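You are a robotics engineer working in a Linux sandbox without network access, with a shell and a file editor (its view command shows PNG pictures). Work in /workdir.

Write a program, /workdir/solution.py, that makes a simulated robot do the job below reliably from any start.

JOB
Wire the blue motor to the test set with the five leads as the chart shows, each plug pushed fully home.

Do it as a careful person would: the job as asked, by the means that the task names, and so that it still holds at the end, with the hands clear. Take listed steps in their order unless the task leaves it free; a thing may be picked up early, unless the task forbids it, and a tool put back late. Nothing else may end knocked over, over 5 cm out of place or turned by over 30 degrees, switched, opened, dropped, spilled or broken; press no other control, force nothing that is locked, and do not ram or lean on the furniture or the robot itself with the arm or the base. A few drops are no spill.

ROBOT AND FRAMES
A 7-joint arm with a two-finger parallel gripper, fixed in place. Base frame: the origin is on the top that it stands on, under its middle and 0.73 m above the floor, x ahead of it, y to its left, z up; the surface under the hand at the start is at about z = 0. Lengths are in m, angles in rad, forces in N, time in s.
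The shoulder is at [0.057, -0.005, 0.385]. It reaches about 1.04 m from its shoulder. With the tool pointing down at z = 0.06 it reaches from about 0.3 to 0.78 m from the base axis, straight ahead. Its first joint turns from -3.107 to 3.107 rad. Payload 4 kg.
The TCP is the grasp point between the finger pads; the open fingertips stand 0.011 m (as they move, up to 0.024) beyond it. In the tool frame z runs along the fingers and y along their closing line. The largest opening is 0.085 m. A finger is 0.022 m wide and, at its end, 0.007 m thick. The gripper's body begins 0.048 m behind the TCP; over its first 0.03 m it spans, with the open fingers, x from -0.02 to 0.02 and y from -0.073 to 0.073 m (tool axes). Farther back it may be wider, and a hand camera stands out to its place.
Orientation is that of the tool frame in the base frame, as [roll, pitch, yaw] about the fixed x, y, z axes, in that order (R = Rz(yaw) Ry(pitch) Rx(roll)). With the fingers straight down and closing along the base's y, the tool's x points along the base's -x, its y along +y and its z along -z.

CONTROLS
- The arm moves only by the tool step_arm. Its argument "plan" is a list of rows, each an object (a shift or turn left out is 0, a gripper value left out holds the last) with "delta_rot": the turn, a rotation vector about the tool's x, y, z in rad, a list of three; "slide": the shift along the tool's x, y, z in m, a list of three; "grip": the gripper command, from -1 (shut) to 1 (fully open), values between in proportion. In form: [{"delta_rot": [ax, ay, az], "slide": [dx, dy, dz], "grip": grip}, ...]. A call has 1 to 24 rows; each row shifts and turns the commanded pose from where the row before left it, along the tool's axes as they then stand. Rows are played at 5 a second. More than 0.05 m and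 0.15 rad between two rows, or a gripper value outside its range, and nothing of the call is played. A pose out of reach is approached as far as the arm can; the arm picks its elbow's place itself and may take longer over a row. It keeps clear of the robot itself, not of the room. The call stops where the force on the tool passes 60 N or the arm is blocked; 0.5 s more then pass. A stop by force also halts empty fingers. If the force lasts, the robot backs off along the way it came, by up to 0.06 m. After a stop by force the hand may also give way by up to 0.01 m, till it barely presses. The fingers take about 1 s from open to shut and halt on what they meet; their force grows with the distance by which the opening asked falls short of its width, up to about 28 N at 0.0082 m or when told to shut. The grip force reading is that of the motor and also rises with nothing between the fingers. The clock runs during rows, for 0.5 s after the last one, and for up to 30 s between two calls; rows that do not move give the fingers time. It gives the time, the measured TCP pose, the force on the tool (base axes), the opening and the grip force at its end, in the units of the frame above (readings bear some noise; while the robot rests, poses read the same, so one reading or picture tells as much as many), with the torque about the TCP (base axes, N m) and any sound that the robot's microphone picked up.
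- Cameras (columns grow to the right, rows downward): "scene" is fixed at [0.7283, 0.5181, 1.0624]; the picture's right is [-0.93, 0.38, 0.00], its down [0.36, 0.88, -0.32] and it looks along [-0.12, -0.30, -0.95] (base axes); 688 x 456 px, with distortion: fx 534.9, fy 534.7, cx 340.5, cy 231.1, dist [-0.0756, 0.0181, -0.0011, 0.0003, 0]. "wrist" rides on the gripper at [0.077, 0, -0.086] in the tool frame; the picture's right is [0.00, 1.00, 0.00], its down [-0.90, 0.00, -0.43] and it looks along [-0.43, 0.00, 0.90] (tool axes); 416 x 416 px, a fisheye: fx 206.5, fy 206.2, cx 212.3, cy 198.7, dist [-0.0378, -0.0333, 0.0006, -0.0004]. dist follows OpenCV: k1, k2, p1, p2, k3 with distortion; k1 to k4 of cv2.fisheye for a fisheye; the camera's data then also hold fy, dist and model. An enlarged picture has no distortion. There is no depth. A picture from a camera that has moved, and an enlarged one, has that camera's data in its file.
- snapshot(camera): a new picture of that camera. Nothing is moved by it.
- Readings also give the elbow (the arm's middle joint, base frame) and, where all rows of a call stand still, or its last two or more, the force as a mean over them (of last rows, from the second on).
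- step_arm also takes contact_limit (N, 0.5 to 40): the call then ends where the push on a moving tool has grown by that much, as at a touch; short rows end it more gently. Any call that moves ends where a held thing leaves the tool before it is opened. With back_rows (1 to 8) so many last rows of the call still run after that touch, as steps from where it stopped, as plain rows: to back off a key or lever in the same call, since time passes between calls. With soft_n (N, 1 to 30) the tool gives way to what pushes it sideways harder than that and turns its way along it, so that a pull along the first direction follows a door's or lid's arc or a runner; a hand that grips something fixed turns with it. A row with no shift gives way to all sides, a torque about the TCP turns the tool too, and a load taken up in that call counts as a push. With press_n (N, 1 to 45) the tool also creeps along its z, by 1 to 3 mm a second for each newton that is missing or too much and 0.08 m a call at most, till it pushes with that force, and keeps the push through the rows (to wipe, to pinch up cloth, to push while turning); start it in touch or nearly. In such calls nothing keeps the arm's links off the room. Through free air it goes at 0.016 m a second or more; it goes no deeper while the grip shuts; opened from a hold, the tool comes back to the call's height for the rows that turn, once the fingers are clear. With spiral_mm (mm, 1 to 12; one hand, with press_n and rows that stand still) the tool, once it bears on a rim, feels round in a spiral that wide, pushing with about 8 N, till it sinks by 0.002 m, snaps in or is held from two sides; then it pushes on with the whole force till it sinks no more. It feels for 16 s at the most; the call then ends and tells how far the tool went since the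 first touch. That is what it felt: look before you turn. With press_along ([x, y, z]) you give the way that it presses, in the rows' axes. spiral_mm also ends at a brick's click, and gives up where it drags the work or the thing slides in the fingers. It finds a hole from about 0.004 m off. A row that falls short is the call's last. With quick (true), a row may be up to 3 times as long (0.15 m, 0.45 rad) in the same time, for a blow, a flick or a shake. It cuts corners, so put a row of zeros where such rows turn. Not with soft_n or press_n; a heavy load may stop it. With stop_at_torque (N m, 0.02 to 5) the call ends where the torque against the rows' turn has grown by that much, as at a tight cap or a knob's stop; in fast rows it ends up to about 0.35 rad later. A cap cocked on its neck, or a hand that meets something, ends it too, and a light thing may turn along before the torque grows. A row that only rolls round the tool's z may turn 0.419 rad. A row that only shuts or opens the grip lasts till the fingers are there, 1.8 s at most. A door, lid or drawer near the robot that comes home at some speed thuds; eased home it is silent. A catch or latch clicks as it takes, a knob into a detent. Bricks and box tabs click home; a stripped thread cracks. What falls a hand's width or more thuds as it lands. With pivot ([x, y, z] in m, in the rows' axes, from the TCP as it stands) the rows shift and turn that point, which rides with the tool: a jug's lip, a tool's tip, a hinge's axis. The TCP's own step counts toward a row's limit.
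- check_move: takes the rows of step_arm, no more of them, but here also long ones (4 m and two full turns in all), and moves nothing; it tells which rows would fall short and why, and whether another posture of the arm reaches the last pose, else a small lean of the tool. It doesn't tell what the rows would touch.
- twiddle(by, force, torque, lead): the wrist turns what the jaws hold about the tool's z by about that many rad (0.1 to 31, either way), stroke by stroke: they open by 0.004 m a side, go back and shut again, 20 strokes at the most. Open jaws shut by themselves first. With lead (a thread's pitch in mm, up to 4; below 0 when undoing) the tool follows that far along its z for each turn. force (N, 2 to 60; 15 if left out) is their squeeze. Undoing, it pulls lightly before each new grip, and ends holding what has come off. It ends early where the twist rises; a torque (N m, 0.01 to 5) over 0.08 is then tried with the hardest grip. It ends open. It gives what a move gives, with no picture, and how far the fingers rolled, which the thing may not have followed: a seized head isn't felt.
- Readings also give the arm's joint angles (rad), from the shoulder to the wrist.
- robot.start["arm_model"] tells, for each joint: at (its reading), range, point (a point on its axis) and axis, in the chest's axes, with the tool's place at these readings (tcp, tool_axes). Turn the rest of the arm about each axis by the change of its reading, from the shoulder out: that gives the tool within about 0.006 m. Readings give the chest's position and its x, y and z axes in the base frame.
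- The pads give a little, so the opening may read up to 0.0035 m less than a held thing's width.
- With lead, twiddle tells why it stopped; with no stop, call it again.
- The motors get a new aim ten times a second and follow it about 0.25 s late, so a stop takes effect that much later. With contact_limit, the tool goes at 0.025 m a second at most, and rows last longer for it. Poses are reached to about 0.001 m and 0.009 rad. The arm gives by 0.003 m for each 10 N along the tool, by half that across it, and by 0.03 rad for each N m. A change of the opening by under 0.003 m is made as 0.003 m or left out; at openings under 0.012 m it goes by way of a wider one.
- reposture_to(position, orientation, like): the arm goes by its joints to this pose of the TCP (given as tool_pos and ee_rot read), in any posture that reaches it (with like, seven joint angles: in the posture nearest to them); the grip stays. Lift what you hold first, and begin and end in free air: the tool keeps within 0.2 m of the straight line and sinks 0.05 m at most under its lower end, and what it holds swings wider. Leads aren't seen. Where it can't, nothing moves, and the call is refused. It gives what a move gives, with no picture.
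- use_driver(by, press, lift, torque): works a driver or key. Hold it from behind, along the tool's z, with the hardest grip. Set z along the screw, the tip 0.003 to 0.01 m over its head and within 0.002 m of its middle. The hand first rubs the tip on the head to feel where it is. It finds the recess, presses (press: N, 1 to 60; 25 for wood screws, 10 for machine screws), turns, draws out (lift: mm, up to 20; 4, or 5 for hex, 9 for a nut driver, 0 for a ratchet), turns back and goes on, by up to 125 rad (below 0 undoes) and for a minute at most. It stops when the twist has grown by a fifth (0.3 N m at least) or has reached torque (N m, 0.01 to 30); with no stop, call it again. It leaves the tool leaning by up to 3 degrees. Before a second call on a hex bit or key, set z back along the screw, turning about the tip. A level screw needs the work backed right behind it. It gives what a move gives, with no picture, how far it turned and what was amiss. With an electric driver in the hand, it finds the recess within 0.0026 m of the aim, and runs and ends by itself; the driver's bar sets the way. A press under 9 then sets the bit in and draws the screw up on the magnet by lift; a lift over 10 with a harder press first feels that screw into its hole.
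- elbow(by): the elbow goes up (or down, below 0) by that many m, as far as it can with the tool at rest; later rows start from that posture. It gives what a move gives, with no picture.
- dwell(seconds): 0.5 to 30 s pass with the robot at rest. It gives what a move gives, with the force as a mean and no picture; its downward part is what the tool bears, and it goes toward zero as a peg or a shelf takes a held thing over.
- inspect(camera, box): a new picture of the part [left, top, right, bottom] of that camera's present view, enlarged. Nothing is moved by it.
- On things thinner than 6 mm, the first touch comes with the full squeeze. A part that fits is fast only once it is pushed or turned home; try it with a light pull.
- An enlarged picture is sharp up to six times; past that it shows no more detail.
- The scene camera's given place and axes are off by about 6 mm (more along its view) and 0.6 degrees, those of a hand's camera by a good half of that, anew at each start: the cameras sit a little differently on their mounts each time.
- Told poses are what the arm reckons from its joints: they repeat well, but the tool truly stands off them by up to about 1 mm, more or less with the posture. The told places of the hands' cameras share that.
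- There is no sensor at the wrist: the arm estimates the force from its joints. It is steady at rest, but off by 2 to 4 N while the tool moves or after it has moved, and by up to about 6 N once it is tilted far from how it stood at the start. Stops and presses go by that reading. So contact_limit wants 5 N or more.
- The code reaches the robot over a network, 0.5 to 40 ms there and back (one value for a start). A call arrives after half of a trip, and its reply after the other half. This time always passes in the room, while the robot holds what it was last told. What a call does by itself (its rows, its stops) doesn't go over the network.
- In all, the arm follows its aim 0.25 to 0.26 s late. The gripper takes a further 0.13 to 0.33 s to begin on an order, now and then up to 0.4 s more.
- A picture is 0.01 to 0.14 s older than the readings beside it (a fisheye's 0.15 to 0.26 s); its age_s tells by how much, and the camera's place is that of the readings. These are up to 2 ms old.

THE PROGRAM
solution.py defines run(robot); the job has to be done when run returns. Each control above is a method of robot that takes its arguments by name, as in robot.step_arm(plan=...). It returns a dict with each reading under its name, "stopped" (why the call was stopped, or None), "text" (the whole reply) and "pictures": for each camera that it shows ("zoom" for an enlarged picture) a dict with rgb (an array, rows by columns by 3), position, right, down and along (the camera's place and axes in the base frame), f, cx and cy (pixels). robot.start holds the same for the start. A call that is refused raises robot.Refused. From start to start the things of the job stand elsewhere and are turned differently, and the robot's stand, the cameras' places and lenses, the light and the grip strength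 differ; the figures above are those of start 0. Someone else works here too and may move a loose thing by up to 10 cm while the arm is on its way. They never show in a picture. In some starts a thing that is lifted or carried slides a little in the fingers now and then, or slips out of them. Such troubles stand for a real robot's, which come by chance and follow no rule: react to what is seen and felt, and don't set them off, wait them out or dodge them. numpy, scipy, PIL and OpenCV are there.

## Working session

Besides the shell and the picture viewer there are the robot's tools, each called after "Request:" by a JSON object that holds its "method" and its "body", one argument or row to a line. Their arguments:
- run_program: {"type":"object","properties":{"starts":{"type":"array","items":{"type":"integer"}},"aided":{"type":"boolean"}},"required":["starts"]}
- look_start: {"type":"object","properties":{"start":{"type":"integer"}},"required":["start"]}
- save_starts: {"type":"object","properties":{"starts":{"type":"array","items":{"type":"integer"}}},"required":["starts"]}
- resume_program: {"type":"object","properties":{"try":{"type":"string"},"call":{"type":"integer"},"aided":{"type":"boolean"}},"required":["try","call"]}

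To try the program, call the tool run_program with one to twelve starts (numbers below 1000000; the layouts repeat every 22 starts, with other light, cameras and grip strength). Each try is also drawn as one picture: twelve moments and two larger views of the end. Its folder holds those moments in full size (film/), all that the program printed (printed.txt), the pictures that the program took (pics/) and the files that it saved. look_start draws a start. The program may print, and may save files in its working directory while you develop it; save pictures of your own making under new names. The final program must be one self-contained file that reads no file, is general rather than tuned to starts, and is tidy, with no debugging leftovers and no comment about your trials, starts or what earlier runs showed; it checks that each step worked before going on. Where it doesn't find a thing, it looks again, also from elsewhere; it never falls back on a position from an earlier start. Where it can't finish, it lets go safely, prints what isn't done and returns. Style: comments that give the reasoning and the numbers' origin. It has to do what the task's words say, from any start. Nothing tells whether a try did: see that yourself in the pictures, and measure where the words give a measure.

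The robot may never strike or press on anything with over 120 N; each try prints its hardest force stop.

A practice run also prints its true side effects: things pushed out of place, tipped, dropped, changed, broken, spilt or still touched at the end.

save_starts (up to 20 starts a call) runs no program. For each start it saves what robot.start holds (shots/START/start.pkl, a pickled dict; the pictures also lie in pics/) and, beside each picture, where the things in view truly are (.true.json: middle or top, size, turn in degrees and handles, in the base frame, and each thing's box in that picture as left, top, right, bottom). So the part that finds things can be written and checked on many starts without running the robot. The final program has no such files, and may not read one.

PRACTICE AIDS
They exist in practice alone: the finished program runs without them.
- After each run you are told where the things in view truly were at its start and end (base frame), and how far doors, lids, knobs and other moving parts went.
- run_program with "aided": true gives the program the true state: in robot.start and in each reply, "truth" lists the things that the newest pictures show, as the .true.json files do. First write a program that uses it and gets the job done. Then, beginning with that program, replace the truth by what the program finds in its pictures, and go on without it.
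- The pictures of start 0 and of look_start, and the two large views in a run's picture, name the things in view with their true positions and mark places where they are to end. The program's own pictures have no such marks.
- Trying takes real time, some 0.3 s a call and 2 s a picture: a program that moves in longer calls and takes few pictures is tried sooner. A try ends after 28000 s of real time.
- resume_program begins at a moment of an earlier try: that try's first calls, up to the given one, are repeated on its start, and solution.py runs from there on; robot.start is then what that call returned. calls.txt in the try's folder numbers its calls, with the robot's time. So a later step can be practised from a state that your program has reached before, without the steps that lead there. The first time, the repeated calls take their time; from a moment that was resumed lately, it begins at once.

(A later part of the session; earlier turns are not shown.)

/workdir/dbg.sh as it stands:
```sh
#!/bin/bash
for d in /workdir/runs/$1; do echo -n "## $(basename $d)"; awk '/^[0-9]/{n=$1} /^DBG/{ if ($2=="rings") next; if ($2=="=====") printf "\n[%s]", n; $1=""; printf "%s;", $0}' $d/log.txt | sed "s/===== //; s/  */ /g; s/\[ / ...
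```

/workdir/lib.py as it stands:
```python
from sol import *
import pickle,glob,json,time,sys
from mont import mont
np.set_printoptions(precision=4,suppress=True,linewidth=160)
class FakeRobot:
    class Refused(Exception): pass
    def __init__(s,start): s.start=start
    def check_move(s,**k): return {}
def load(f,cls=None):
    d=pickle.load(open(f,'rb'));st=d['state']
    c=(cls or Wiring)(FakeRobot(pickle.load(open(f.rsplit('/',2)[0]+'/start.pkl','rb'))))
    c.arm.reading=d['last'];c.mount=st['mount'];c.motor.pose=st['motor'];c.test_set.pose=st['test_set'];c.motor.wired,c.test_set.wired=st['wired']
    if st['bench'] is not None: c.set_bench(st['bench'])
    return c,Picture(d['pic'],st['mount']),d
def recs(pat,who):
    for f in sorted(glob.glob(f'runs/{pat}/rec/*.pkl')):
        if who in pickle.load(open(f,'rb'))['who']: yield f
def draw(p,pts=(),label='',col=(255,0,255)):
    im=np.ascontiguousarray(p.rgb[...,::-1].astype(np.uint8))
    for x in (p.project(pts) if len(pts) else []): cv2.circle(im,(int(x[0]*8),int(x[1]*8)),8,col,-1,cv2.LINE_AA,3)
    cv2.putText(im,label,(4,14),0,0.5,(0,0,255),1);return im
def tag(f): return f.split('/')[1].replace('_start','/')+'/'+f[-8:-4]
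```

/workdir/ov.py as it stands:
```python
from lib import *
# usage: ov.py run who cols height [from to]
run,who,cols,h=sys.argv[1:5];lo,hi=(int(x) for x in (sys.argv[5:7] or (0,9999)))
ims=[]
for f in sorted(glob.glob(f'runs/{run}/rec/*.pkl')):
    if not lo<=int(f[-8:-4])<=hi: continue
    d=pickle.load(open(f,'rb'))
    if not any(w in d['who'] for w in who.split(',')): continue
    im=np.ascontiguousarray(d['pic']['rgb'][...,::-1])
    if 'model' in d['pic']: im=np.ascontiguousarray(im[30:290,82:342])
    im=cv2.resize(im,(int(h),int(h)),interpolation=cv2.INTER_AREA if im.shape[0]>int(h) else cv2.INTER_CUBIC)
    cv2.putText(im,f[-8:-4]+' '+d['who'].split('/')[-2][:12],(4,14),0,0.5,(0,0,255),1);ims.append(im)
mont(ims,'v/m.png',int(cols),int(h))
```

View /workdir/start0/pics/000_scene.png

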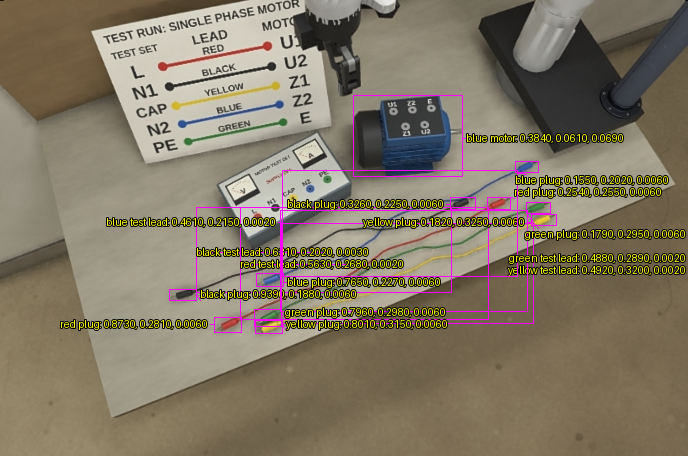

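```bash
cd /workdir && ./dbg.sh '015*' '^\[[0-9]*\] [a-z]* [a-z]*; over [^;]*; home [^;]*;$' | cut -c1-260; ls runs/015_start24 runs/015_start24/film
```

```text
## 015_start22
[47] black motor; nogrip [(0,0,(.04),(.032))]; rough [.015,.018,.0,.0,.0,.004] [[-.35,-.13],[-.33,-.12]];
[70] black motor; over [-.5 .5 -.7]; regrip [-3.2 -.1 -4.2]; !! the plug didnt snap home;
[106] black motor; nogrip [(1,0,(.01),(-.019))]; !! there is no way to get at the black plug;
[126] black motor; nogrip [(1,0,(.01),(-.019))]; !! there is no way to get at the black plug;
[146] black set; nogrip [(1,0,(.01),(-.019))]; rough [.015,.018,.349,.0,.0,.004] [[.17,-.16],[.19,-.13]];
[167] black set; over [2.1 0. -.4]; regrip [-4.9 -.5 -6.6]; home -90 [.8 -.9 -.5];
[203] yellow motor; nogrip [(0,0,(.003),(.082))]; rough [.015,.018,.0,.0,.0,.004] [[-.49,-.02],[-.5,-.1]];
[229] yellow motor; over [1.3 .1 .1]; regrip [-1.9 .1 -4. ]; home -90 [.1 0. -.6];
[263] yellow set; nogrip [(0,0,(-.006),(.078))]; rough [.007,.018,.698,.0,.0,.004] [[.16,-.03],[.19,-.11]]; !! the arm stopped: stopped in row 5: the held thing left the tool;
[284] yellow set; nogrip [(0,0,(.021),(.073))]; rough [.023,.018,.349,.0,.0,.004] [[.16,-.05],[.18,-.13]];
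[307] yellow set; over [1.1 -.1 -.9]; spiral -.0005; home -90 [-1.5 -.3 1.1];
[340] green motor; over [1.6 .2 0. ]; regrip [-5. -.3 -6. ]; home -75 [.3 -0. -.6];
[376] green set; nogrip [(1,0,(.053),(-.001))]; rough [.03,.018,.698,.0,.0,.004] [[.03,-.2],[.06,-.17]];
[397] green set; noroute 12; rough [.007,.018,.349,.0,.0,.004] [[.06,-.18],[.08,-.05]]; !! the green plug has moved;
[540] red set; over [2.2 0. .5]; spiral .003; home -105 [1.8 .4 -1.6];
[605] END 9 real 1119;

## 015_start23
[47] black motor; nogrip [(1,0,(.014),(.003))]; rough [.015,.018,.0,.0,.0,.004] [[-.42,-.16],[-.42,-.17]];
[98] black set; nogrip [(1,0,(.004),(-.012))]; rough [.027,.018,.698,-.244,.0,.001] [[.13,-.18],[.17,-.13]];
[150] yellow motor; over [-.6 .1 .4]; regrip [-2.6 -.2 -1.4]; !! the plug didnt snap home;
[188] yellow motor; nogrip [(0,0,(.027),(.146))]; rough [.015,.018,.0,.0,.0,.004] [[-.43,-.05],[-.45,-.05]];
[208] yellow motor; nogrip [(0,0,(.023),(.145))]; rough [.015,.018,.0,.0,.0,.004] [[-.45,-.06],[-.46,-.17]];
[229] yellow motor; over [.7 .1 .4]; regrip [-1.7 -0. -.5]; !! the plug didnt snap home;
[266] yellow set; nogrip [(0,0,(.004),(.097))]; rough [.015,.018,.698,.0,.0,.004] [[.16,-.03],[.18,-.12]];
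[289] yellow set; over [.3 -.2 -1. ]; regrip [-2.4 -.8 -2.2]; !! the plug didnt snap home;
[330] yellow set; over [.5 0. -.7]; regrip [-1.4 -.3 -.4]; !! the plug didnt snap home;
[370] yellow set; over [.7 .1 .2]; regrip [.4 -.6 1.4]; !! the plug didnt snap home;
[646] END 8 real 1045;

## 015_start24
[52] black motor; nogrip [(1,0,(.022),(.001))]; rough [.023,.018,.0,.0,.0,.004] [[-.41,-.18],[-.48,-.21]];
[104] black set; nogrip [(0,0,(-.004),(.041))]; rough [.015,.018,.698,.0,.0,.004] [[.14,-.1],[.19,-.1]];
[157] yellow motor; nogrip [(0,0,(.029),(.126))]; rough [.015,.018,.0,.0,.0,.004] [[-.48,-.04],[-.48,-.06]];
[341] blue set; nogrip [(0,0,(.062),(.014))]; rough [.015,.018,.349,.0,.0,.004] [[.11,-.14],[.11,-.11]];
[427] red set; !! the arm stopped: stopped in row 4: the arm was blocked (upper arm on something outside);
[517] END 10 real 868;

## 015_start25
[84] black set; nogrip [(1,0,(.01),(-.016))]; !! there is no way to get at the black plug;
[92] black set; nogrip [(1,0,(.01),(-.016))]; !! there is no way to get at the black plug;
[99] black set; nogrip [(1,0,(.01),(-.016))]; !! there is no way to get at the black plug;
[106] black set; nogrip [(1,0,(.01),(-.016))]; !! there is no way to get at the black plug;
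[241] blue motor; over [-.1 .4 .3]; spiral -.0009; home -75 [.3 -.5 .8];
[277] blue set; nogrip [(0,0,(.015),(.01))]; !! there is no way to get at the blue plug;
[285] blue set; nogrip [(0,0,(.015),(.01))]; !! there is no way to get at the blue plug;
[292] blue set; nogrip [(0,0,(.015),(.01))]; !! there is no way to get at the blue plug;
[299] blue set; nogrip [(0,0,(.015),(.01))]; !! there is no way to get at the blue plug;
[306] red motor; nogrip [(1,0,1.0,(-.011))]; rough [.015,.018,.698,.0,1.0,.004] [[-.38,-.21],[-.38,-.17]]; !! the arm stopped: stopped in row 6: the held thing left the tool;
[325] red motor; !! the arm stopped: the arm was blocked (upper arm on something outside);
[332] red motor; !! no loose red plug is to be seen;
[332] red motor; !! no loose red plug is to be seen;
[332] red set; !! no loose red plug is to be seen;
[332] red set; !! no loose red plug is to be seen;
[332] red set; !! no loose red plug is to be seen;
[332] red set; !! no loose red plug is to be seen;
[332] END 6 real 638;

## 015_start26
[47] black motor; noroute 12; rough [.015,.018,.0,.0,.0,.004] [[-.37,-.17],[-.39,-.18]];
[99] black set; over [1.8 -.2 -1.3]; push not stopped; home -90 [3.5 -.5 2.6];
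[160] yellow set; nogrip [(0,0,(-.005),(.096))]; rough [.03,.018,.698,.0,.0,.004] [[.14,-.03],[.13,-.1]];
[213] green motor; !! the arm stopped: stopped in row 6: the held thing left the tool;
[301] blue motor; over [.3 .2 .5]; regrip [2.5 .2 3.5]; !! the plug didnt snap home;
[337] blue motor; over [-3.9 0. 1.7]; regrip [3.7 -.1 6.5]; home -90 [3.5 -.3 4.7];
[369] blue set; nogrip [(1,0,(.096),(-.015))]; !! there is no way to get at the blue plug;
[376] blue set; nogrip [(1,0,(.095),(-.015))]; !! there is no way to get at the blue plug;
[382] blue set; nogrip [(1,0,(.095),(-.015))]; !! there is no way to get at the blue plug;
[388] blue set; nogrip [(1,0,(.095),(-.015))]; !! there is no way to get at the blue plug;
[423] red set; nogrip [(1,0,(.008),(-.013))]; !! there is no way to get at the red plug;
[430] red set; nogrip [(1,0,(.008),(-.013))]; !! there is no way to get at the red plug;
[436] red set; nogrip [(1,0,(.008),(-.013))]; !! there is no way to get at the red plug;
[442] red set; nogrip [(1,0,(.008),(-.013))]; !! there is no way to get at the red plug;
[482] END 8 real 898;

## 015_start27
[82] black set; nogrip [(1,0,(.058),(-.002))]; rough [.015,.018,.0,.0,.0,.004] [[.13,-.18],[.13,-.17]];
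[165] yellow set; over [.4 -.1 -1.7]; regrip [-2.3 -.2 -1.8]; !! the plug didnt snap home;
[304] blue motor; over [.3 .1 .3]; regrip [-1.8 -.1 -1.2]; !! the plug didnt snap home;
[342] blue motor; over [-6.7 .5 3.3]; spiral .0025; regrip [3.9 -.4 6.9]; !! the plug didnt snap home;
[374] blue motor; nogrip [(1,0,(.004),(-.004))]; !! there is no way to get at the blue plug;
[380] blue motor; nogrip [(1,0,(.004),(-.004))]; !! there is no way to get at the blue plug;
[386] blue set; nogrip [(1,0,(.052),(-.009))]; rough [.015,.018,.349,-.244,.0,.001] [[.14,-.21],[.16,-.19]];
[442] red motor; nogrip [(1,0,(.02),(-.025))]; rough [.015,.018,.0,.0,.0,.004] [[-.39,-.16],[-.39,-.14]];
[465] red motor; noroute 12; rough [.015,.018,.0,.0,.0,.004] [[-.39,-.13],[-.39,-.11]];
[489] red motor; noroute 12; rough [.015,.018,.0,.0,.0,.004] [[-.39,-.1],[-.41,-.09]];
[609] END 9 real 1271;

## 015_start28
[32] END 0 real 31;

## 015_start30
[47] black motor; nogrip [(1,0,(.015),(-.027))]; rough [.015,.018,.349,.0,.0,.004] [[-.44,-.2],[-.44,-.15]];
[102] black set; nogrip [(1,0,(.013),(-.023))]; !! there is no way to get at the black plug;
[109] black set; nogrip [(1,0,(.013),(-.024))]; !! there is no way to get at the black plug;
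[115] black set; nogrip [(1,0,(.013),(-.023))]; !! there is no way to get at the black plug;
[121] black set; nogrip [(1,0,(.013),(-.023))]; !! there is no way to get at the black plug;
[155] yellow set; nogrip [(0,0,(.02),(.098))]; !! there is no way to get at the yellow plug;
[162] yellow set; nogrip [(0,0,(.02),(.098))]; !! there is no way to get at the yellow plug;
[168] yellow set; nogrip [(0,0,(.021),(.098))]; !! there is no way to get at the yellow plug;
[174] yellow set; nogrip [(0,0,(.021),(.098))]; !! there is no way to get at the yellow plug;
[180] green motor; nogrip [(1,0,(.027),(-.02))]; !! there is no way to get at the green plug;
[190] green motor; nogrip [(1,0,(.027),(-.02))]; !! there is no way to get at the green plug;
[200] green motor; nogrip [(1,0,(.027),(-.02))]; !! there is no way to get at the green plug;
[210] green motor; nogrip [(1,0,(.027),(-.02))]; !! there is no way to get at the green plug;
[220] green set; nogrip [(0,0,(.069),(.096))]; rough [.015,.018,.349,.0,.0,.004] [[.07,-.07],[.08,-.12]];
[240] green set; nogrip [(0,0,(.041),(.056))]; rough [.023,.018,.0,.0,.0,.004] [[.08,-.12],[.08,-.08]];
[264] green set; nogrip [(0,0,(.063),(.093))]; rough [.015,.018,.349,.0,.0,.004] [[.08,-.08],[.08,-.12]];
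[285] green set; nogrip [(0,0,(.042),(.056))]; rough [.015,.018,.0,.0,.0,.004] [[.08,-.12],[.08,-.08]];
[307] blue motor; nogrip [(1,0,(.069),(-.03))]; rough [.015,.018,.349,.0,.0,.004] [[-.47,-.23],[-.48,-.16]];
[329] blue motor; over [-.5 .5 .6]; regrip [-2.6 -.2 -1.4]; !! the plug didnt snap home;
[396] blue set; nogrip [(1,0,(.017),(-.004))]; rough [.015,.018,.349,.0,.0,.004] [[.15,-.16],[.13,-.15]];
[446] red motor; nogrip [(0,0,(.066),(.048))]; rough [.015,.018,.0,.0,.0,.004] [[-.45,-.1],[-.45,-.08]];
[570] END 6 real 792;

## 015_start31
[47] black motor; nogrip [(1,0,(.017),(-.011))]; rough [.015,.018,.0,.0,.0,.004] [[-.45,-.18],[-.46,-.18]];
[102] black set; nogrip [(1,0,(.009),(-.025))]; !! there is no way to get at the black plug;
[124] black set; nogrip [(1,0,(.008),(-.025))]; !! there is no way to get at the black plug;
[145] black set; nogrip [(1,0,(.009),(-.025))]; !! there is no way to get at the black plug;
[166] black set; nogrip [(1,0,(.008),(-.025))]; !! there is no way to get at the black plug;
[217] yellow set; nogrip [(0,0,(.014),(.059))]; rough [.015,.018,.698,.0,.0,.004] [[.15,-.04],[.18,-.09]];
[238] yellow set; nogrip [(0,0,(.017),(.048))]; rough [.015,.018,.698,.0,.0,.004] [[.18,-.08],[.2,-.08]];
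[365] blue motor; over [-.2 .2 .8]; regrip [-2.2 -.5 -1.3]; !! the plug didnt snap home;
[404] blue motor; over [-0. -.1 .5]; regrip [-2.7 -.8 -1.7]; !! the plug didnt snap home;
[477] blue set; nogrip [(0,0,(.073),(.002))]; rough [.03,.018,.698,.0,.0,.004] [[.1,-.14],[.1,-.09]];
[561] red set; nogrip [(1,0,1.0,(.004))]; !! there is no way to get at the red plug;
[568] red set; nogrip [(1,0,1.0,(.004))]; !! there is no way to get at the red plug;
[574] red set; nogrip [(1,0,1.0,(.004))]; !! there is no way to get at the red plug;
[580] red set; nogrip [(1,0,1.0,(.004))]; !! there is no way to get at the red plug;
[620] END 8 real 892;

## 015_start33
[52] black motor; nogrip [(0,0,(.033),(-.009))]; rough [.015,.018,.0,.0,.0,.004] [[-.43,-.18],[-.45,-.13]];
[137] yellow motor; nogrip [(0,0,(.007),(.114))]; rough [.015,.018,.0,.0,.0,.004] [[-.51,-.04],[-.51,-.12]];
[192] yellow set; nogrip [(0,0,(.0),(.104))]; rough [.023,.018,.349,.0,.0,.004] [[.14,-.04],[.19,-.14]];
[372] red motor; nogrip [(1,0,1.0,(-.001))]; rough [.015,.018,.349,.0,.0,.004] [[-.49,-.22],[-.47,-.17]];
[426] red set; nogrip [(1,0,1.0,(-.002))]; rough [.015,.018,.349,-.244,.0,.001] [[.1,-.19],[.1,-.16]];
[517] END 10 real 815;

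## 015_start34
[53] black motor; nogrip [(0,0,(.042),(-.02))]; rough [.007,.018,.698,.0,1.0,.004] [[-.37,-.17],[-.36,-.14]];
[111] black set; nogrip [(1,0,(.027),(-.006))]; !! there is no way to get at the black plug;
[118] black set; nogrip [(1,0,(.027),(-.006))]; !! there is no way to get at the black plug;
[124] black set; nogrip [(1,0,(.027),(-.006))]; !! there is no way to get at the black plug;
[130] black set; nogrip [(1,0,(.027),(-.006))]; !! there is no way to get at the black plug;
[167] yellow set; nogrip [(0,0,(-.005),(.087))]; rough [.007,.018,.698,.0,.0,.004] [[.15,-.03],[.25,-.16]];
[291] blue motor; nogrip [(1,0,1.0,(-.0))]; rough [.03,.018,.698,.0,.0,.004] [[-.53,-.22],[-.55,-.16]];
[352] blue set; nogrip [(0,0,(.065),(-.021))]; !! there is no way to get at the blue plug;
[359] blue set; nogrip [(0,0,(.066),(-.021))]; !! there is no way to get at the blue plug;
[365] blue set; nogrip [(0,0,(.064),(-.021))]; !! there is no way to get at the blue plug;
[371] blue set; nogrip [(0,0,(.066),(-.021))]; !! there is no way to get at the blue plug;
[478] END 8 real 723;

## 015_start36
[52] black motor; nogrip [(1,0,(.013),(-.03))]; rough [.015,.018,.0,.0,.0,.004] [[-.4,-.17],[-.35,-.08]];
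[72] black motor; nogrip [(0,0,(.014),(.068))]; rough [.015,.018,.0,.0,.0,.004] [[-.35,-.08],[-.35,-.05]];
[93] black motor; nogrip [(0,0,(.035),(.084))]; rough [.015,.018,.0,.0,.0,.004] [[-.35,-.05],[-.38,-.07]];
[114] black motor; over [1.6 0. -1.5]; spiral .0026; regrip [-3.5 3.4 8.8]; !! the plug didnt snap home;
[153] black set; nogrip [(1,0,(-.003),(.009))]; rough [.015,.018,.349,.0,.0,.004] [[.14,-.15],[.18,-.14]];
[175] black set; over [-.2 -.1 .9]; push not stopped; home -90 [3.4 -.3 5.4];
[236] yellow set; nogrip [(0,0,(.0),(.097))]; rough [.015,.018,.349,.0,.0,.004] [[.17,-.04],[.17,-.13]];
[257] yellow set; over [-.1 -.2 .8]; regrip [-2.1 -.3 -1.7]; !! the plug didnt snap home;
[293] yellow set; over [-7. -.2 2.4]; spiral .0017; regrip [-8.1 -1.1 -4.1]; !! the plug didnt snap home;
[325] yellow set; noroute 10; rough [.015,.018,.349,.0,.0,.004] [[.08,-.21],[.18,-.14]];
[384] green set; over [2.6 -0. -1.5]; spiral .0025; home -90 [3.2 .1 -2.6];
[418] blue motor; nogrip [(1,0,1.0,(-.003))]; rough [.015,.018,.0,.244,.0,.001] [[-.54,-.12],[-.54,-.09]];
[478] blue set; nogrip [(0,0,(.049),(.012))]; rough [.015,.018,.0,.0,.0,.004] [[.1,-.12],[.1,-.06]];
[531] red motor; !! the arm stopped: stopped in row 12: the held thing left the tool;
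[550] red motor; nogrip [(1,0,1.0,(.0))]; rough [.027,.018,.349,.244,.0,.001] [[-.37,-.16],[-.38,-.13]]; !! the arm stopped: stopped in row 4: the held thing left the tool;
[571] red motor; over [2.3 .1 -.8]; spiral .0028; regrip [4.2 -5.1 4.2]; !! the plug didnt snap home;
[604] red motor; over [-.2 -.2 -.9]; spiral .0028; regrip [2.5 -5.5 7.3]; !! the plug didnt snap home;
[644] red set; !! no loose red plug is to be seen;
[671] red set; !! no loose red plug is to be seen;
[703] red set; !! no loose red plug is to be seen;
[733] red set; !! no loose red plug is to be seen;
[793] END 6 real 1463;

runs/015_start24:
calls.txt
film
film.png
log.txt
pics
printed.txt
rec
solution.py
start.pkl

runs/015_start24/film:
00_0s.png
01_25s.png
02_62s.png
03_108s.png
04_156s.png
05_195s.png
06_245s.png
07_315s.png
08_391s.png
09_550s.png
10_688s.png
11_836s.png
```

```bash
cd /workdir && python lay.py
```

```text
 0 y   0 base[-67,-6] mot[-28,0] -17 set   7 bla[-34,16],[27,13] blu[-51,14],[10,16] red[-41,19],[21,22] gre[-49,23],[13,24] yel[-49,26],[13,25] 
 1 y -44 base[-60,-23] mot[-26,1]  20 set  -2 bla[-40,12],[22,10] blu[-52,16],[10,14] red[-36,18],[26,20] gre[-50,20],[12,21] yel[-42,24],[19,24] 
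 2 y   2 base[-61,-14] mot[-27,1] -12 set  -9 bla[-39,15],[21,21] blu[-48,17],[13,17] red[-41,20],[20,15] gre[-49,22],[13,22] yel[-46,28],[16,28] 
 3 y   0 base[-67,-22] mot[-28,-2]  -2 set  -9 bla[-35,13],[26,5] blu[-48,14],[13,13] red[-37,9],[24,16] gre[-52,21],[10,22] yel[-46,25],[16,25] 
 4 y  -1 base[-64,-17] mot[-26,-3]  17 set  -5 bla[-36,12],[24,20] blu[-46,17],[15,15] red[-37,18],[23,9] gre[-47,23],[15,23] yel[-47,26],[15,26] 
 5 y -47 base[-55,-22] mot[-31,-4]  10 set  -4 bla[-50,9],[11,14] blu[-36,15],[24,9] red[-43,20],[19,19] gre[-52,18],[9,26] yel[-38,27],[23,23] 
 6 y  -0 base[-63,-9] mot[-26,0]  -6 set  -7 bla[-31,11],[31,20] blu[-47,16],[14,14] red[-37,18],[24,15] gre[-51,21],[11,21] yel[-38,25],[24,22] 
 7 y   1 base[-55,-20] mot[-29,6]  -3 set   4 bla[-49,6],[12,12] blu[-54,15],[8,15] red[-40,20],[21,22] gre[-51,22],[11,24] yel[-34,26],[23,16] 
 8 y   2 base[-66,-2] mot[-28,4]   2 set  11 bla[-43,14],[19,11] blu[-47,11],[14,16] red[-44,24],[18,21] gre[-55,21],[7,25] yel[-36,30],[26,26] 
 9 y  -0 base[-65,-13] mot[-26,0]  15 set   2 bla[-43,11],[19,10] blu[-52,15],[10,15] red[-41,17],[21,16] gre[-52,20],[10,20] yel[-40,25],[22,26] 
10 y   3 base[-67,-12] mot[-28,6]   1 set   6 bla[-48,5],[13,11] blu[-41,21],[21,20] red[-33,24],[27,13] gre[-51,16],[11,22] yel[-46,30],[16,27] 
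11 y   1 base[-67,-9] mot[-29,1] -16 set  -2 bla[-42,15],[20,16] blu[-51,16],[10,18] red[-48,11],[14,11] gre[-49,26],[13,24] yel[-49,29],[12,27] 
12 y   3 base[-65,-13] mot[-27,4] -16 set   5 bla[-36,15],[25,16] blu[-48,13],[14,16] red[-39,22],[23,21] gre[-48,24],[14,25] yel[-44,30],[18,27] 
13 y  -1 base[-61,-12] mot[-29,4]   2 set  -0 bla[-36,13],[24,1] blu[-48,15],[12,15] red[-45,19],[17,20] gre[-47,10],[13,23] yel[-33,25],[29,24] 
14 y   0 base[-59,-12] mot[-26,1]  -1 set -14 bla[-39,13],[23,11] blu[-52,17],[10,15] red[-37,18],[25,20] gre[-49,20],[13,22] yel[-42,25],[20,26] 
15 y   1 base[-68,-10] mot[-29,3]   0 set   1 bla[-47,0],[14,11] blu[-54,18],[8,14] red[-38,21],[24,17] gre[-49,24],[12,22] yel[-48,28],[14,27] 
16 y  -0 base[-62,-10] mot[-29,3]  -9 set  17 bla[-46,14],[16,15] blu[-54,17],[8,17] red[-38,21],[23,17] gre[-49,23],[11,29] yel[-42,27],[20,24] 
17 y   5 base[-63,-10] mot[-29,3]   1 set   2 bla[-33,18],[29,21] blu[-54,17],[6,11] red[-34,13],[27,18] gre[-47,12],[14,14] yel[-45,31],[17,26] 
18 y   2 base[-65,-16] mot[-27,-1]  -9 set   4 bla[-38,10],[24,11] blu[-40,15],[22,18] red[-40,18],[21,14] gre[-51,19],[10,21] yel[-45,26],[17,25] 
19 y   3 base[-65,-19] mot[-26,1]  -8 set  -6 bla[-38,13],[23,12] blu[-54,7],[7,13] red[-36,19],[25,15] gre[-47,22],[14,25] yel[-39,27],[22,22] 
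20 y  -0 base[-60,-23] mot[-27,-1]  -7 set   6 bla[-44,11],[18,12] blu[-53,12],[9,15] red[-38,18],[24,16] gre[-50,23],[12,23] yel[-39,25],[23,20] 
21 y   3 base[-65,-12] mot[-26,-2] -16 set  -1 bla[-38,11],[23,7] blu[-47,5],[14,13] red[-39,19],[22,17] gre[-47,20],[15,18] yel[-47,26],[15,24] 
```

View /workdir/runs/015_start24/film.png

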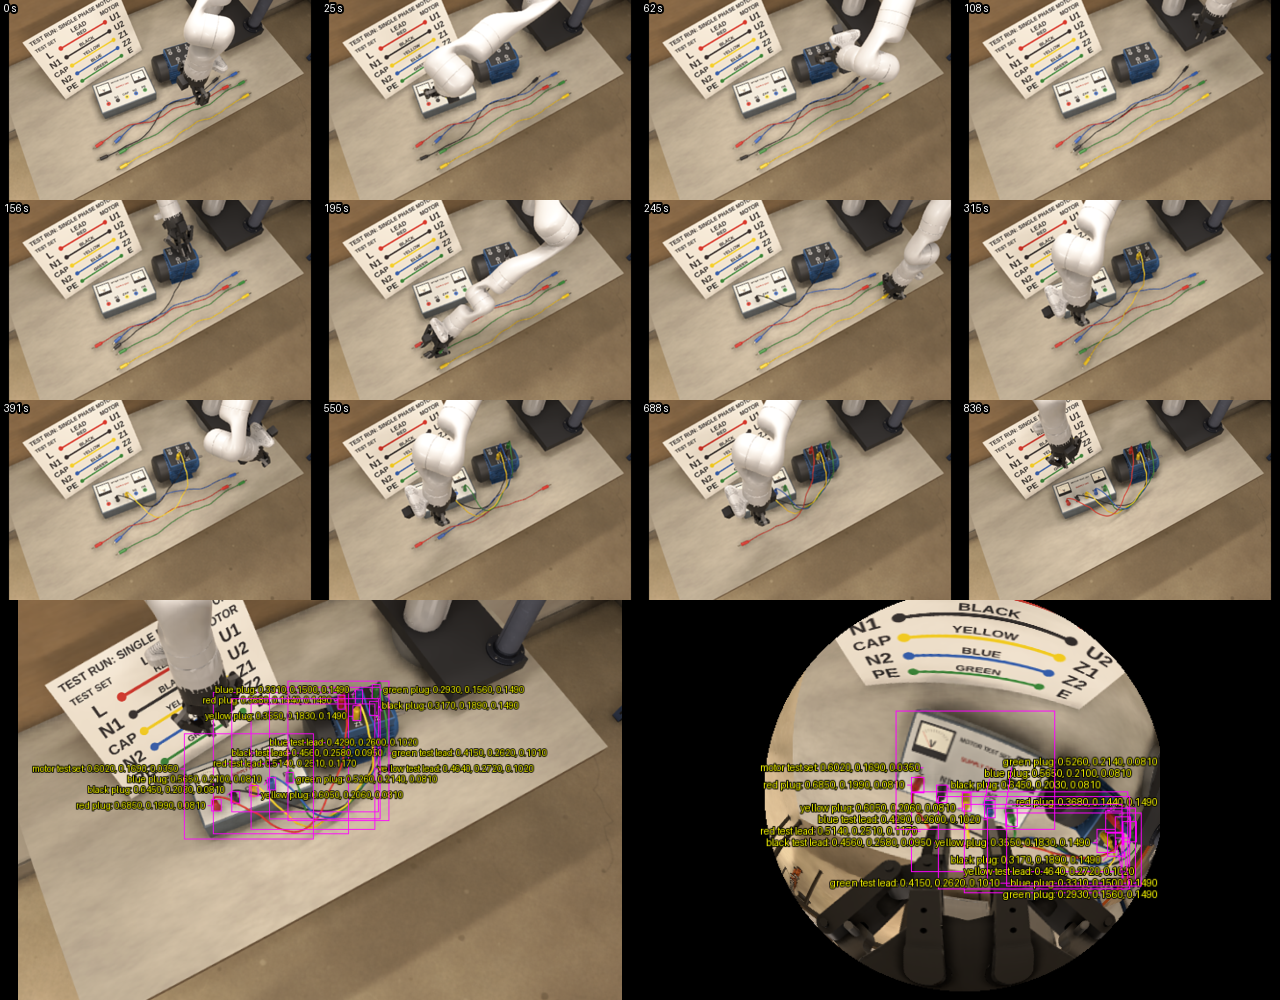

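```bash
cd /workdir && cat runs/015_start24/printed.txt | tail -20; python - <<'E'
import pickle
s=pickle.load(open('runs/015_start24/start.pkl','rb'))
print(s.keys()); print(s['text'][:1500])
for t in s['truth']: print({k:v for k,v in t.items() if k!='corners'})
E
```

```text
dict_keys(['stopped', 'text', 'time_s', 'tool_pos', 'ee_rot', 'contact_force', 'wrist_torque', 'finger_gap', 'gripper_force', 'joint angles', 'elbow', 'chest position', 'chest axes', 'truth', 'pictures', 'arm_model'])
time_s: 0.0
tool_pos: [0.4283, 0.3723, 0.2718]
ee_rot: [3.141, 0.0, 3.142]
contact_force: [0.0, 0.0, 0.0]
wrist_torque: [0.0, 0.0, 0.0]
finger_gap: 0.0851
gripper_force: 0.0
joint angles: [0.71, 0.628, -0.133, 1.426, 0.087, 1.093, 2.285]
elbow: [0.2511, 0.157, 0.7259]
chest position: [0.0, 0.0, 0.3847]
chest axes: [[1.0, 0.0, 0.0], [0.0, 1.0, 0.0], [0.0, 0.0, 1.0]]
{'name': 'red test lead', 'centre': [0.493, 0.326, 0.003], 'top_z': 0.007}
{'name': 'red plug', 'centre': [0.799, 0.316, 0.006], 'size': [0.013, 0.013, 0.055], 'yaw': 71.0, 'tilt': 90, 'foot_top_z': [0.0, 0.013]}
{'name': 'red plug', 'centre': [0.186, 0.348, 0.006], 'size': [0.013, 0.013, 0.055], 'yaw': 89.0, 'tilt': 90, 'foot_top_z': [0.0, 0.013]}
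{'name': 'black test lead', 'centre': [0.504, 0.336, 0.005], 'top_z': 0.009}
{'name': 'black plug', 'centre': [0.804, 0.374, 0.006], 'size': [0.013, 0.013, 0.055], 'yaw': -91.0, 'tilt': 90, 'foot_top_z': [0.0, 0.013]}
{'name': 'black plug', 'centre': [0.205, 0.294, 0.006], 'size': [0.013, 0.013, 0.055], 'yaw': 119.0, 'tilt': 90, 'foot_top_z': [0.0, 0.013]}
{'name': 'yellow test lead', 'centre': [0.438, 0.434, 0.002], 'top_z': 0.006}
{'name': 'yellow plug', 'centre': [0.748, 0.442, 0.006], 'size': [0.013, 0.013, 0.055], 'yaw': 64.0, 'tilt': 90, 'foot_top_z': [0.0, 0.013]}
{'name': 'yellow plug', 'centre': [0.129, 0.426, 0.006], 'size': [0.013, 0.013, 0.055], 'yaw': 59.0, 'tilt': 90, 'foot_top_z': [0.0, 0.013]}
{'name': 'blue test lead', 'centre': [0.418, 0.312, 0.004], 'top_z': 0.009}
{'name': 'blue plug', 'centre': [0.722, 0.336, 0.006], 'size': [0.013, 0.013, 0.055], 'yaw': 107.0, 'tilt': 90, 'foot_top_z': [0.0, 0.013]}
{'name': 'blue plug', 'centre': [0.112, 0.311, 0.006], 'size': [0.013, 0.013, 0.055], 'yaw': -89.0, 'tilt': 90, 'foot_top_z': [0.0, 0.013]}
{'name': 'green test lead', 'centre': [0.416, 0.376, 0.002], 'top_z': 0.006}
{'name': 'green plug', 'centre': [0.726, 0.386, 0.006], 'size': [0.013, 0.013, 0.055], 'yaw': 79.0, 'tilt': 90, 'foot_top_z': [0.0, 0.013]}
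{'name': 'green plug', 'centre': [0.107, 0.365, 0.006], 'size': [0.013, 0.013, 0.055], 'yaw': 80.0, 'tilt': 90, 'foot_top_z': [0.0, 0.013]}
{'name': 'blue motor', 'centre': [0.333, 0.167, 0.069], 'size': [0.224, 0.122, 0.138], 'yaw': 171.0, 'tilt': 0, 'foot_top_z': [0.0, 0.138]}
```

```bash
cd /workdir && tail -12 runs/015_start28/log.txt | cut -c1-250; echo; grep -n -B3 "blocked" runs/015_start2[245]/log.txt | cut -c1-260; head -c 600 runs/015_start28/calls.txt; tail -3 runs/015_start28/calls.txt | cut -c1-400
```

```text
20 step t 32.4 p [0.3568, 0.0584, 0.2766] F [0.9, 1.7, -0.6] gap 0.0853 q [-0.8, 0.3, -0.7, 2.2, -0.4, 0.8, -1.2] travel/move/attempt/<genexpr>/play 
21 step t 33.1 p [0.3581, 0.058, 0.2523] F [-0.1, 0.4, -1.0] gap 0.0853 q [-0.8, 0.3, -0.6, 2.2, -0.4, 0.7, -1.2] /go_to/move/attempt/<genexpr>/play 
22 dwel t 34.1 p [0.3581, 0.0579, 0.2526] F [-0.2, 0.5, -1.2] gap 0.0853 q [-0.8, 0.3, -0.6, 2.2, -0.4, 0.7, -1.2] work/survey/go_to/rest 
23 pic zoom f 580.7 work/survey/read_rings/enlarge
24 step t 34.9 p [0.3581, 0.0576, 0.2757] F [-1.7, -1.6, -1.1] gap 0.0853 q [-0.8, 0.3, -0.7, 2.2, -0.4, 0.8, -1.2] /go_to/rise/attempt/<genexpr>/play 
25 repo t 39.1 p [0.3183, 0.1255, 0.2761] F [0.5, -1.5, 0.6] gap 0.0853 q [-0.0, 0.2, -1.0, 2.3, 0.7, 0.9, -2.1] work/survey/go_to/travel/reposture 
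27 step t 40.0 p [0.3174, 0.1264, 0.2354] F [-1.1, 1.5, 0.1] gap 0.0853 q [0.1, 0.3, -0.9, 2.4, 0.9, 0.8, -2.3] /go_to/move/attempt/<genexpr>/play 
28 dwel t 41.0 p [0.3175, 0.1262, 0.2357] F [-1.1, 1.5, -0.2] gap 0.0853 q [0.1, 0.3, -0.9, 2.4, 0.9, 0.8, -2.3] work/survey/go_to/rest 
29 pic zoom f 631.5 work/survey/read_rings/enlarge
30 step t 42.0 p [0.3181, 0.1262, 0.276] F [0.4, -1.6, -1.7] gap 0.0853 q [-0.0, 0.2, -1.0, 2.3, 0.7, 0.9, -2.1] /go_to/rise/attempt/<genexpr>/play 
32 step t 45.6 p [0.3526, 0.0505, 0.2783] F [1.0, 1.3, -1.0] gap 0.0853 q [-1.2, 0.8, -1.8, 2.3, 0.9, 0.9, -0.1] travel/move/attempt/<genexpr>/play ['the upper arm leant on something, up to 96 N', 'hardest press of base, trunk or arm so far: 94 N', '
DBG ===== END 0 real 31

runs/015_start22/log.txt-86-DBG over [-0.5  0.5 -0.7]
runs/015_start22/log.txt-87-93 step t 148.6 p [0.3661, 0.0683, 0.1881] F [-3.4, 0.1, 0.7] gap 0.0129 q [-1.1, 0.8, -0.8, 2.4, 2.5, -0.3, 2.3] tle_at/move/attempt/<genexpr>/play 
runs/015_start22/log.txt-88-94 step t 150.3 p [0.3668, 0.0684, 0.1777] F [-2.8, 1.3, 4.5] gap 0.0129 q [-1.1, 0.9, -0.8, 2.4, 2.5, -0.2, 2.3] /wire/enter/attempt/<genexpr>/play 
runs/015_start22/log.txt:89:95 step t 152.1 p [0.3663, 0.0674, 0.1734] F [-3.4, 1.5, 0.8] gap 0.0129 q [-1.1, 0.9, -0.8, 2.4, 2.5, -0.2, 2.3] e/push_home/attempt/<genexpr>/play ['the upper arm leant on something, up to 98 N', 'hardest press of base, trunk or a
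--
runs/015_start22/log.txt-91-96 step t 153.0 p [0.3664, 0.0675, 0.1735] F [-3.3, -0.5, 1.4] gap 0.02 q [-1.1, 0.9, -0.8, 2.4, 2.5, -0.2, 2.3] work/wire/open_to/play ['the upper arm leant on something, up to 55 N', 'hardest press of base, trunk or arm so far: 97
runs/015_start22/log.txt-92-97 step t 153.7 p [0.3668, 0.0683, 0.1739] F [-3.2, -0.7, 0.9] gap 0.02 q [-1.1, 0.9, -0.8, 2.4, 2.5, -0.2, 2.3] k/wire/move/attempt/<genexpr>/play ['the upper arm leant on something, up to 18 N', 'hardest press of base, trunk or ar
runs/015_start22/log.txt-93-98 step t 155.0 p [0.3659, 0.0682, 0.1741] F [-3.0, -0.6, 0.1] gap 0.0129 q [-1.1, 0.9, -0.8, 2.4, 2.5, -0.2, 2.3] work/wire/open_to/play ['the upper arm leant on something, up to 25 N', 'hardest press of base, trunk or arm so far: 
runs/015_start22/log.txt:94:99 step t 156.8 p [0.3661, 0.0677, 0.1723] F [-3.4, 3.0, 0.5] gap 0.0129 q [-1.1, 0.9, -0.8, 2.4, 2.5, -0.2, 2.3] e/push_home/attempt/<genexpr>/play ['the upper arm leant on something, up to 95 N', 'hardest press of base, trunk or a
--
runs/015_start24/log.txt-454-443 step t 704.1 p [0.7558, 0.3234, 0.0243] F [1.0, -1.7, 5.6] gap 0.0216 q [0.8, 1.3, 0.4, 1.3, -1.3, -0.2, 0.5] ire/pick_up/attempt/<genexpr>/play 
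runs/015_start24/log.txt-455-444 step t 705.5 p [0.7565, 0.3216, 0.0242] F [1.0, -2.6, 4.8] gap 0.0128 q [0.8, 1.3, 0.4, 1.3, -1.3, -0.2, 0.5] work/wire/pick_up/open_to/play 
runs/015_start24/log.txt-456-445 step t 710.9 p [0.6933, 0.2823, 0.1738] F [1.4, 0.9, -3.6] gap 0.0128 q [-0.3, 1.3, -1.1, 1.1, -2.7, -0.8, 1.1] /carry/move/attempt/<genexpr>/play 
runs/015_start24/log.txt:457:446 step t 712.4 p [0.678, 0.2217, 0.1805] F [1.6, 4.5, 5.0] gap 0.0128 q [-0.4, 1.3, -1.2, 1.2, -2.6, -0.9, 1.2] /carry/move/attempt/<genexpr>/play ['the upper arm leant on something, up to 65 N', 'hardest press of base, trunk or 
runs/015_start24/log.txt:458:DBG TROUBLE the arm stopped: stopped in row 4: the arm was blocked (upper arm on something outside); the commanded pose is now the measured one
runs/015_start24/log.txt:459:447 step t 713.3 p [0.6756, 0.2173, 0.1756] F [1.1, -4.2, -4.9] gap 0.0128 q [-0.4, 1.3, -1.2, 1.2, -2.6, -0.9, 1.2] ork/recover/attempt/<genexpr>/play ['the upper arm leant on something, up to 83 N', 'hardest press of base, trunk 
--
runs/015_start25/log.txt-350-329 dwel t 568.1 p [0.3204, 0.3833, 0.2813] F [0.3, -1.3, 0.1] gap 0.0 q [0.3, 0.8, -1.0, 1.5, -2.7, -1.3, -1.4] plug/overlook/look_down/go_to/rest ['hardest press of base, trunk or arm so far: 51 N']
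runs/015_start25/log.txt-351-330 pic wrist f 206.5 work/wire/find_plug/overlook/snapshot
runs/015_start25/log.txt-352-331 pic zoom f 1158.1 work/wire/find_plug/look_closer/enlarge
runs/015_start25/log.txt:353:332 repo t 582.3 p [0.4926, 0.4135, 0.3303] F [-0.8, -0.2, -1.3] gap 0.0 q [-0.4, 1.1, -1.3, 2.1, 0.0, -0.4, 0.7] ork/wire/approach/travel/reposture ['the upper arm leant on something, up to 63 N', 'hardest press of base, trunk or 
runs/015_start25/log.txt:354:DBG TROUBLE the arm stopped: the arm was blocked (upper arm on something outside); the commanded pose is now the measured one
1 14.2 s reposture_to
2 14.3 s check_move
3 15.4 s step_arm
4 16.4 s dwell
5 16.4 s inspect
6 17.6 s step_arm
7 17.7 s check_move
8 21.0 s step_arm
9 22.1 s step_arm
10 23.1 s dwell
11 23.2 s inspect
12 24.4 s step_arm
13 24.4 s check_move
14 26.3 s step_arm
15 27.5 s step_arm
16 28.5 s dwell
17 28.5 s inspect
18 29.8 s step_arm
19 29.9 s check_move
20 32.4 s step_arm
21 33.1 s step_arm
22 34.1 s dwell
23 34.1 s inspect
24 34.9 s step_arm
25 39.1 s reposture_to
26 39.1 s check_move
27 40.0 s step_arm
28 41.0 s dwell
29 41.0 s inspect
30 42.0 s step_arm
31 42.1 s check_move
32 45.6 s step_arm
30 42.0 s step_arm
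31 42.1 s check_move
32 45.6 s step_arm
```

```bash
cd /workdir && python ov.py 015_start23 held_pose,read_rings 4 400 150 400; python -c "
import cv2;print(cv2.imread('v/m.png').shape)"
```

```text
(1200, 1600, 3)
```

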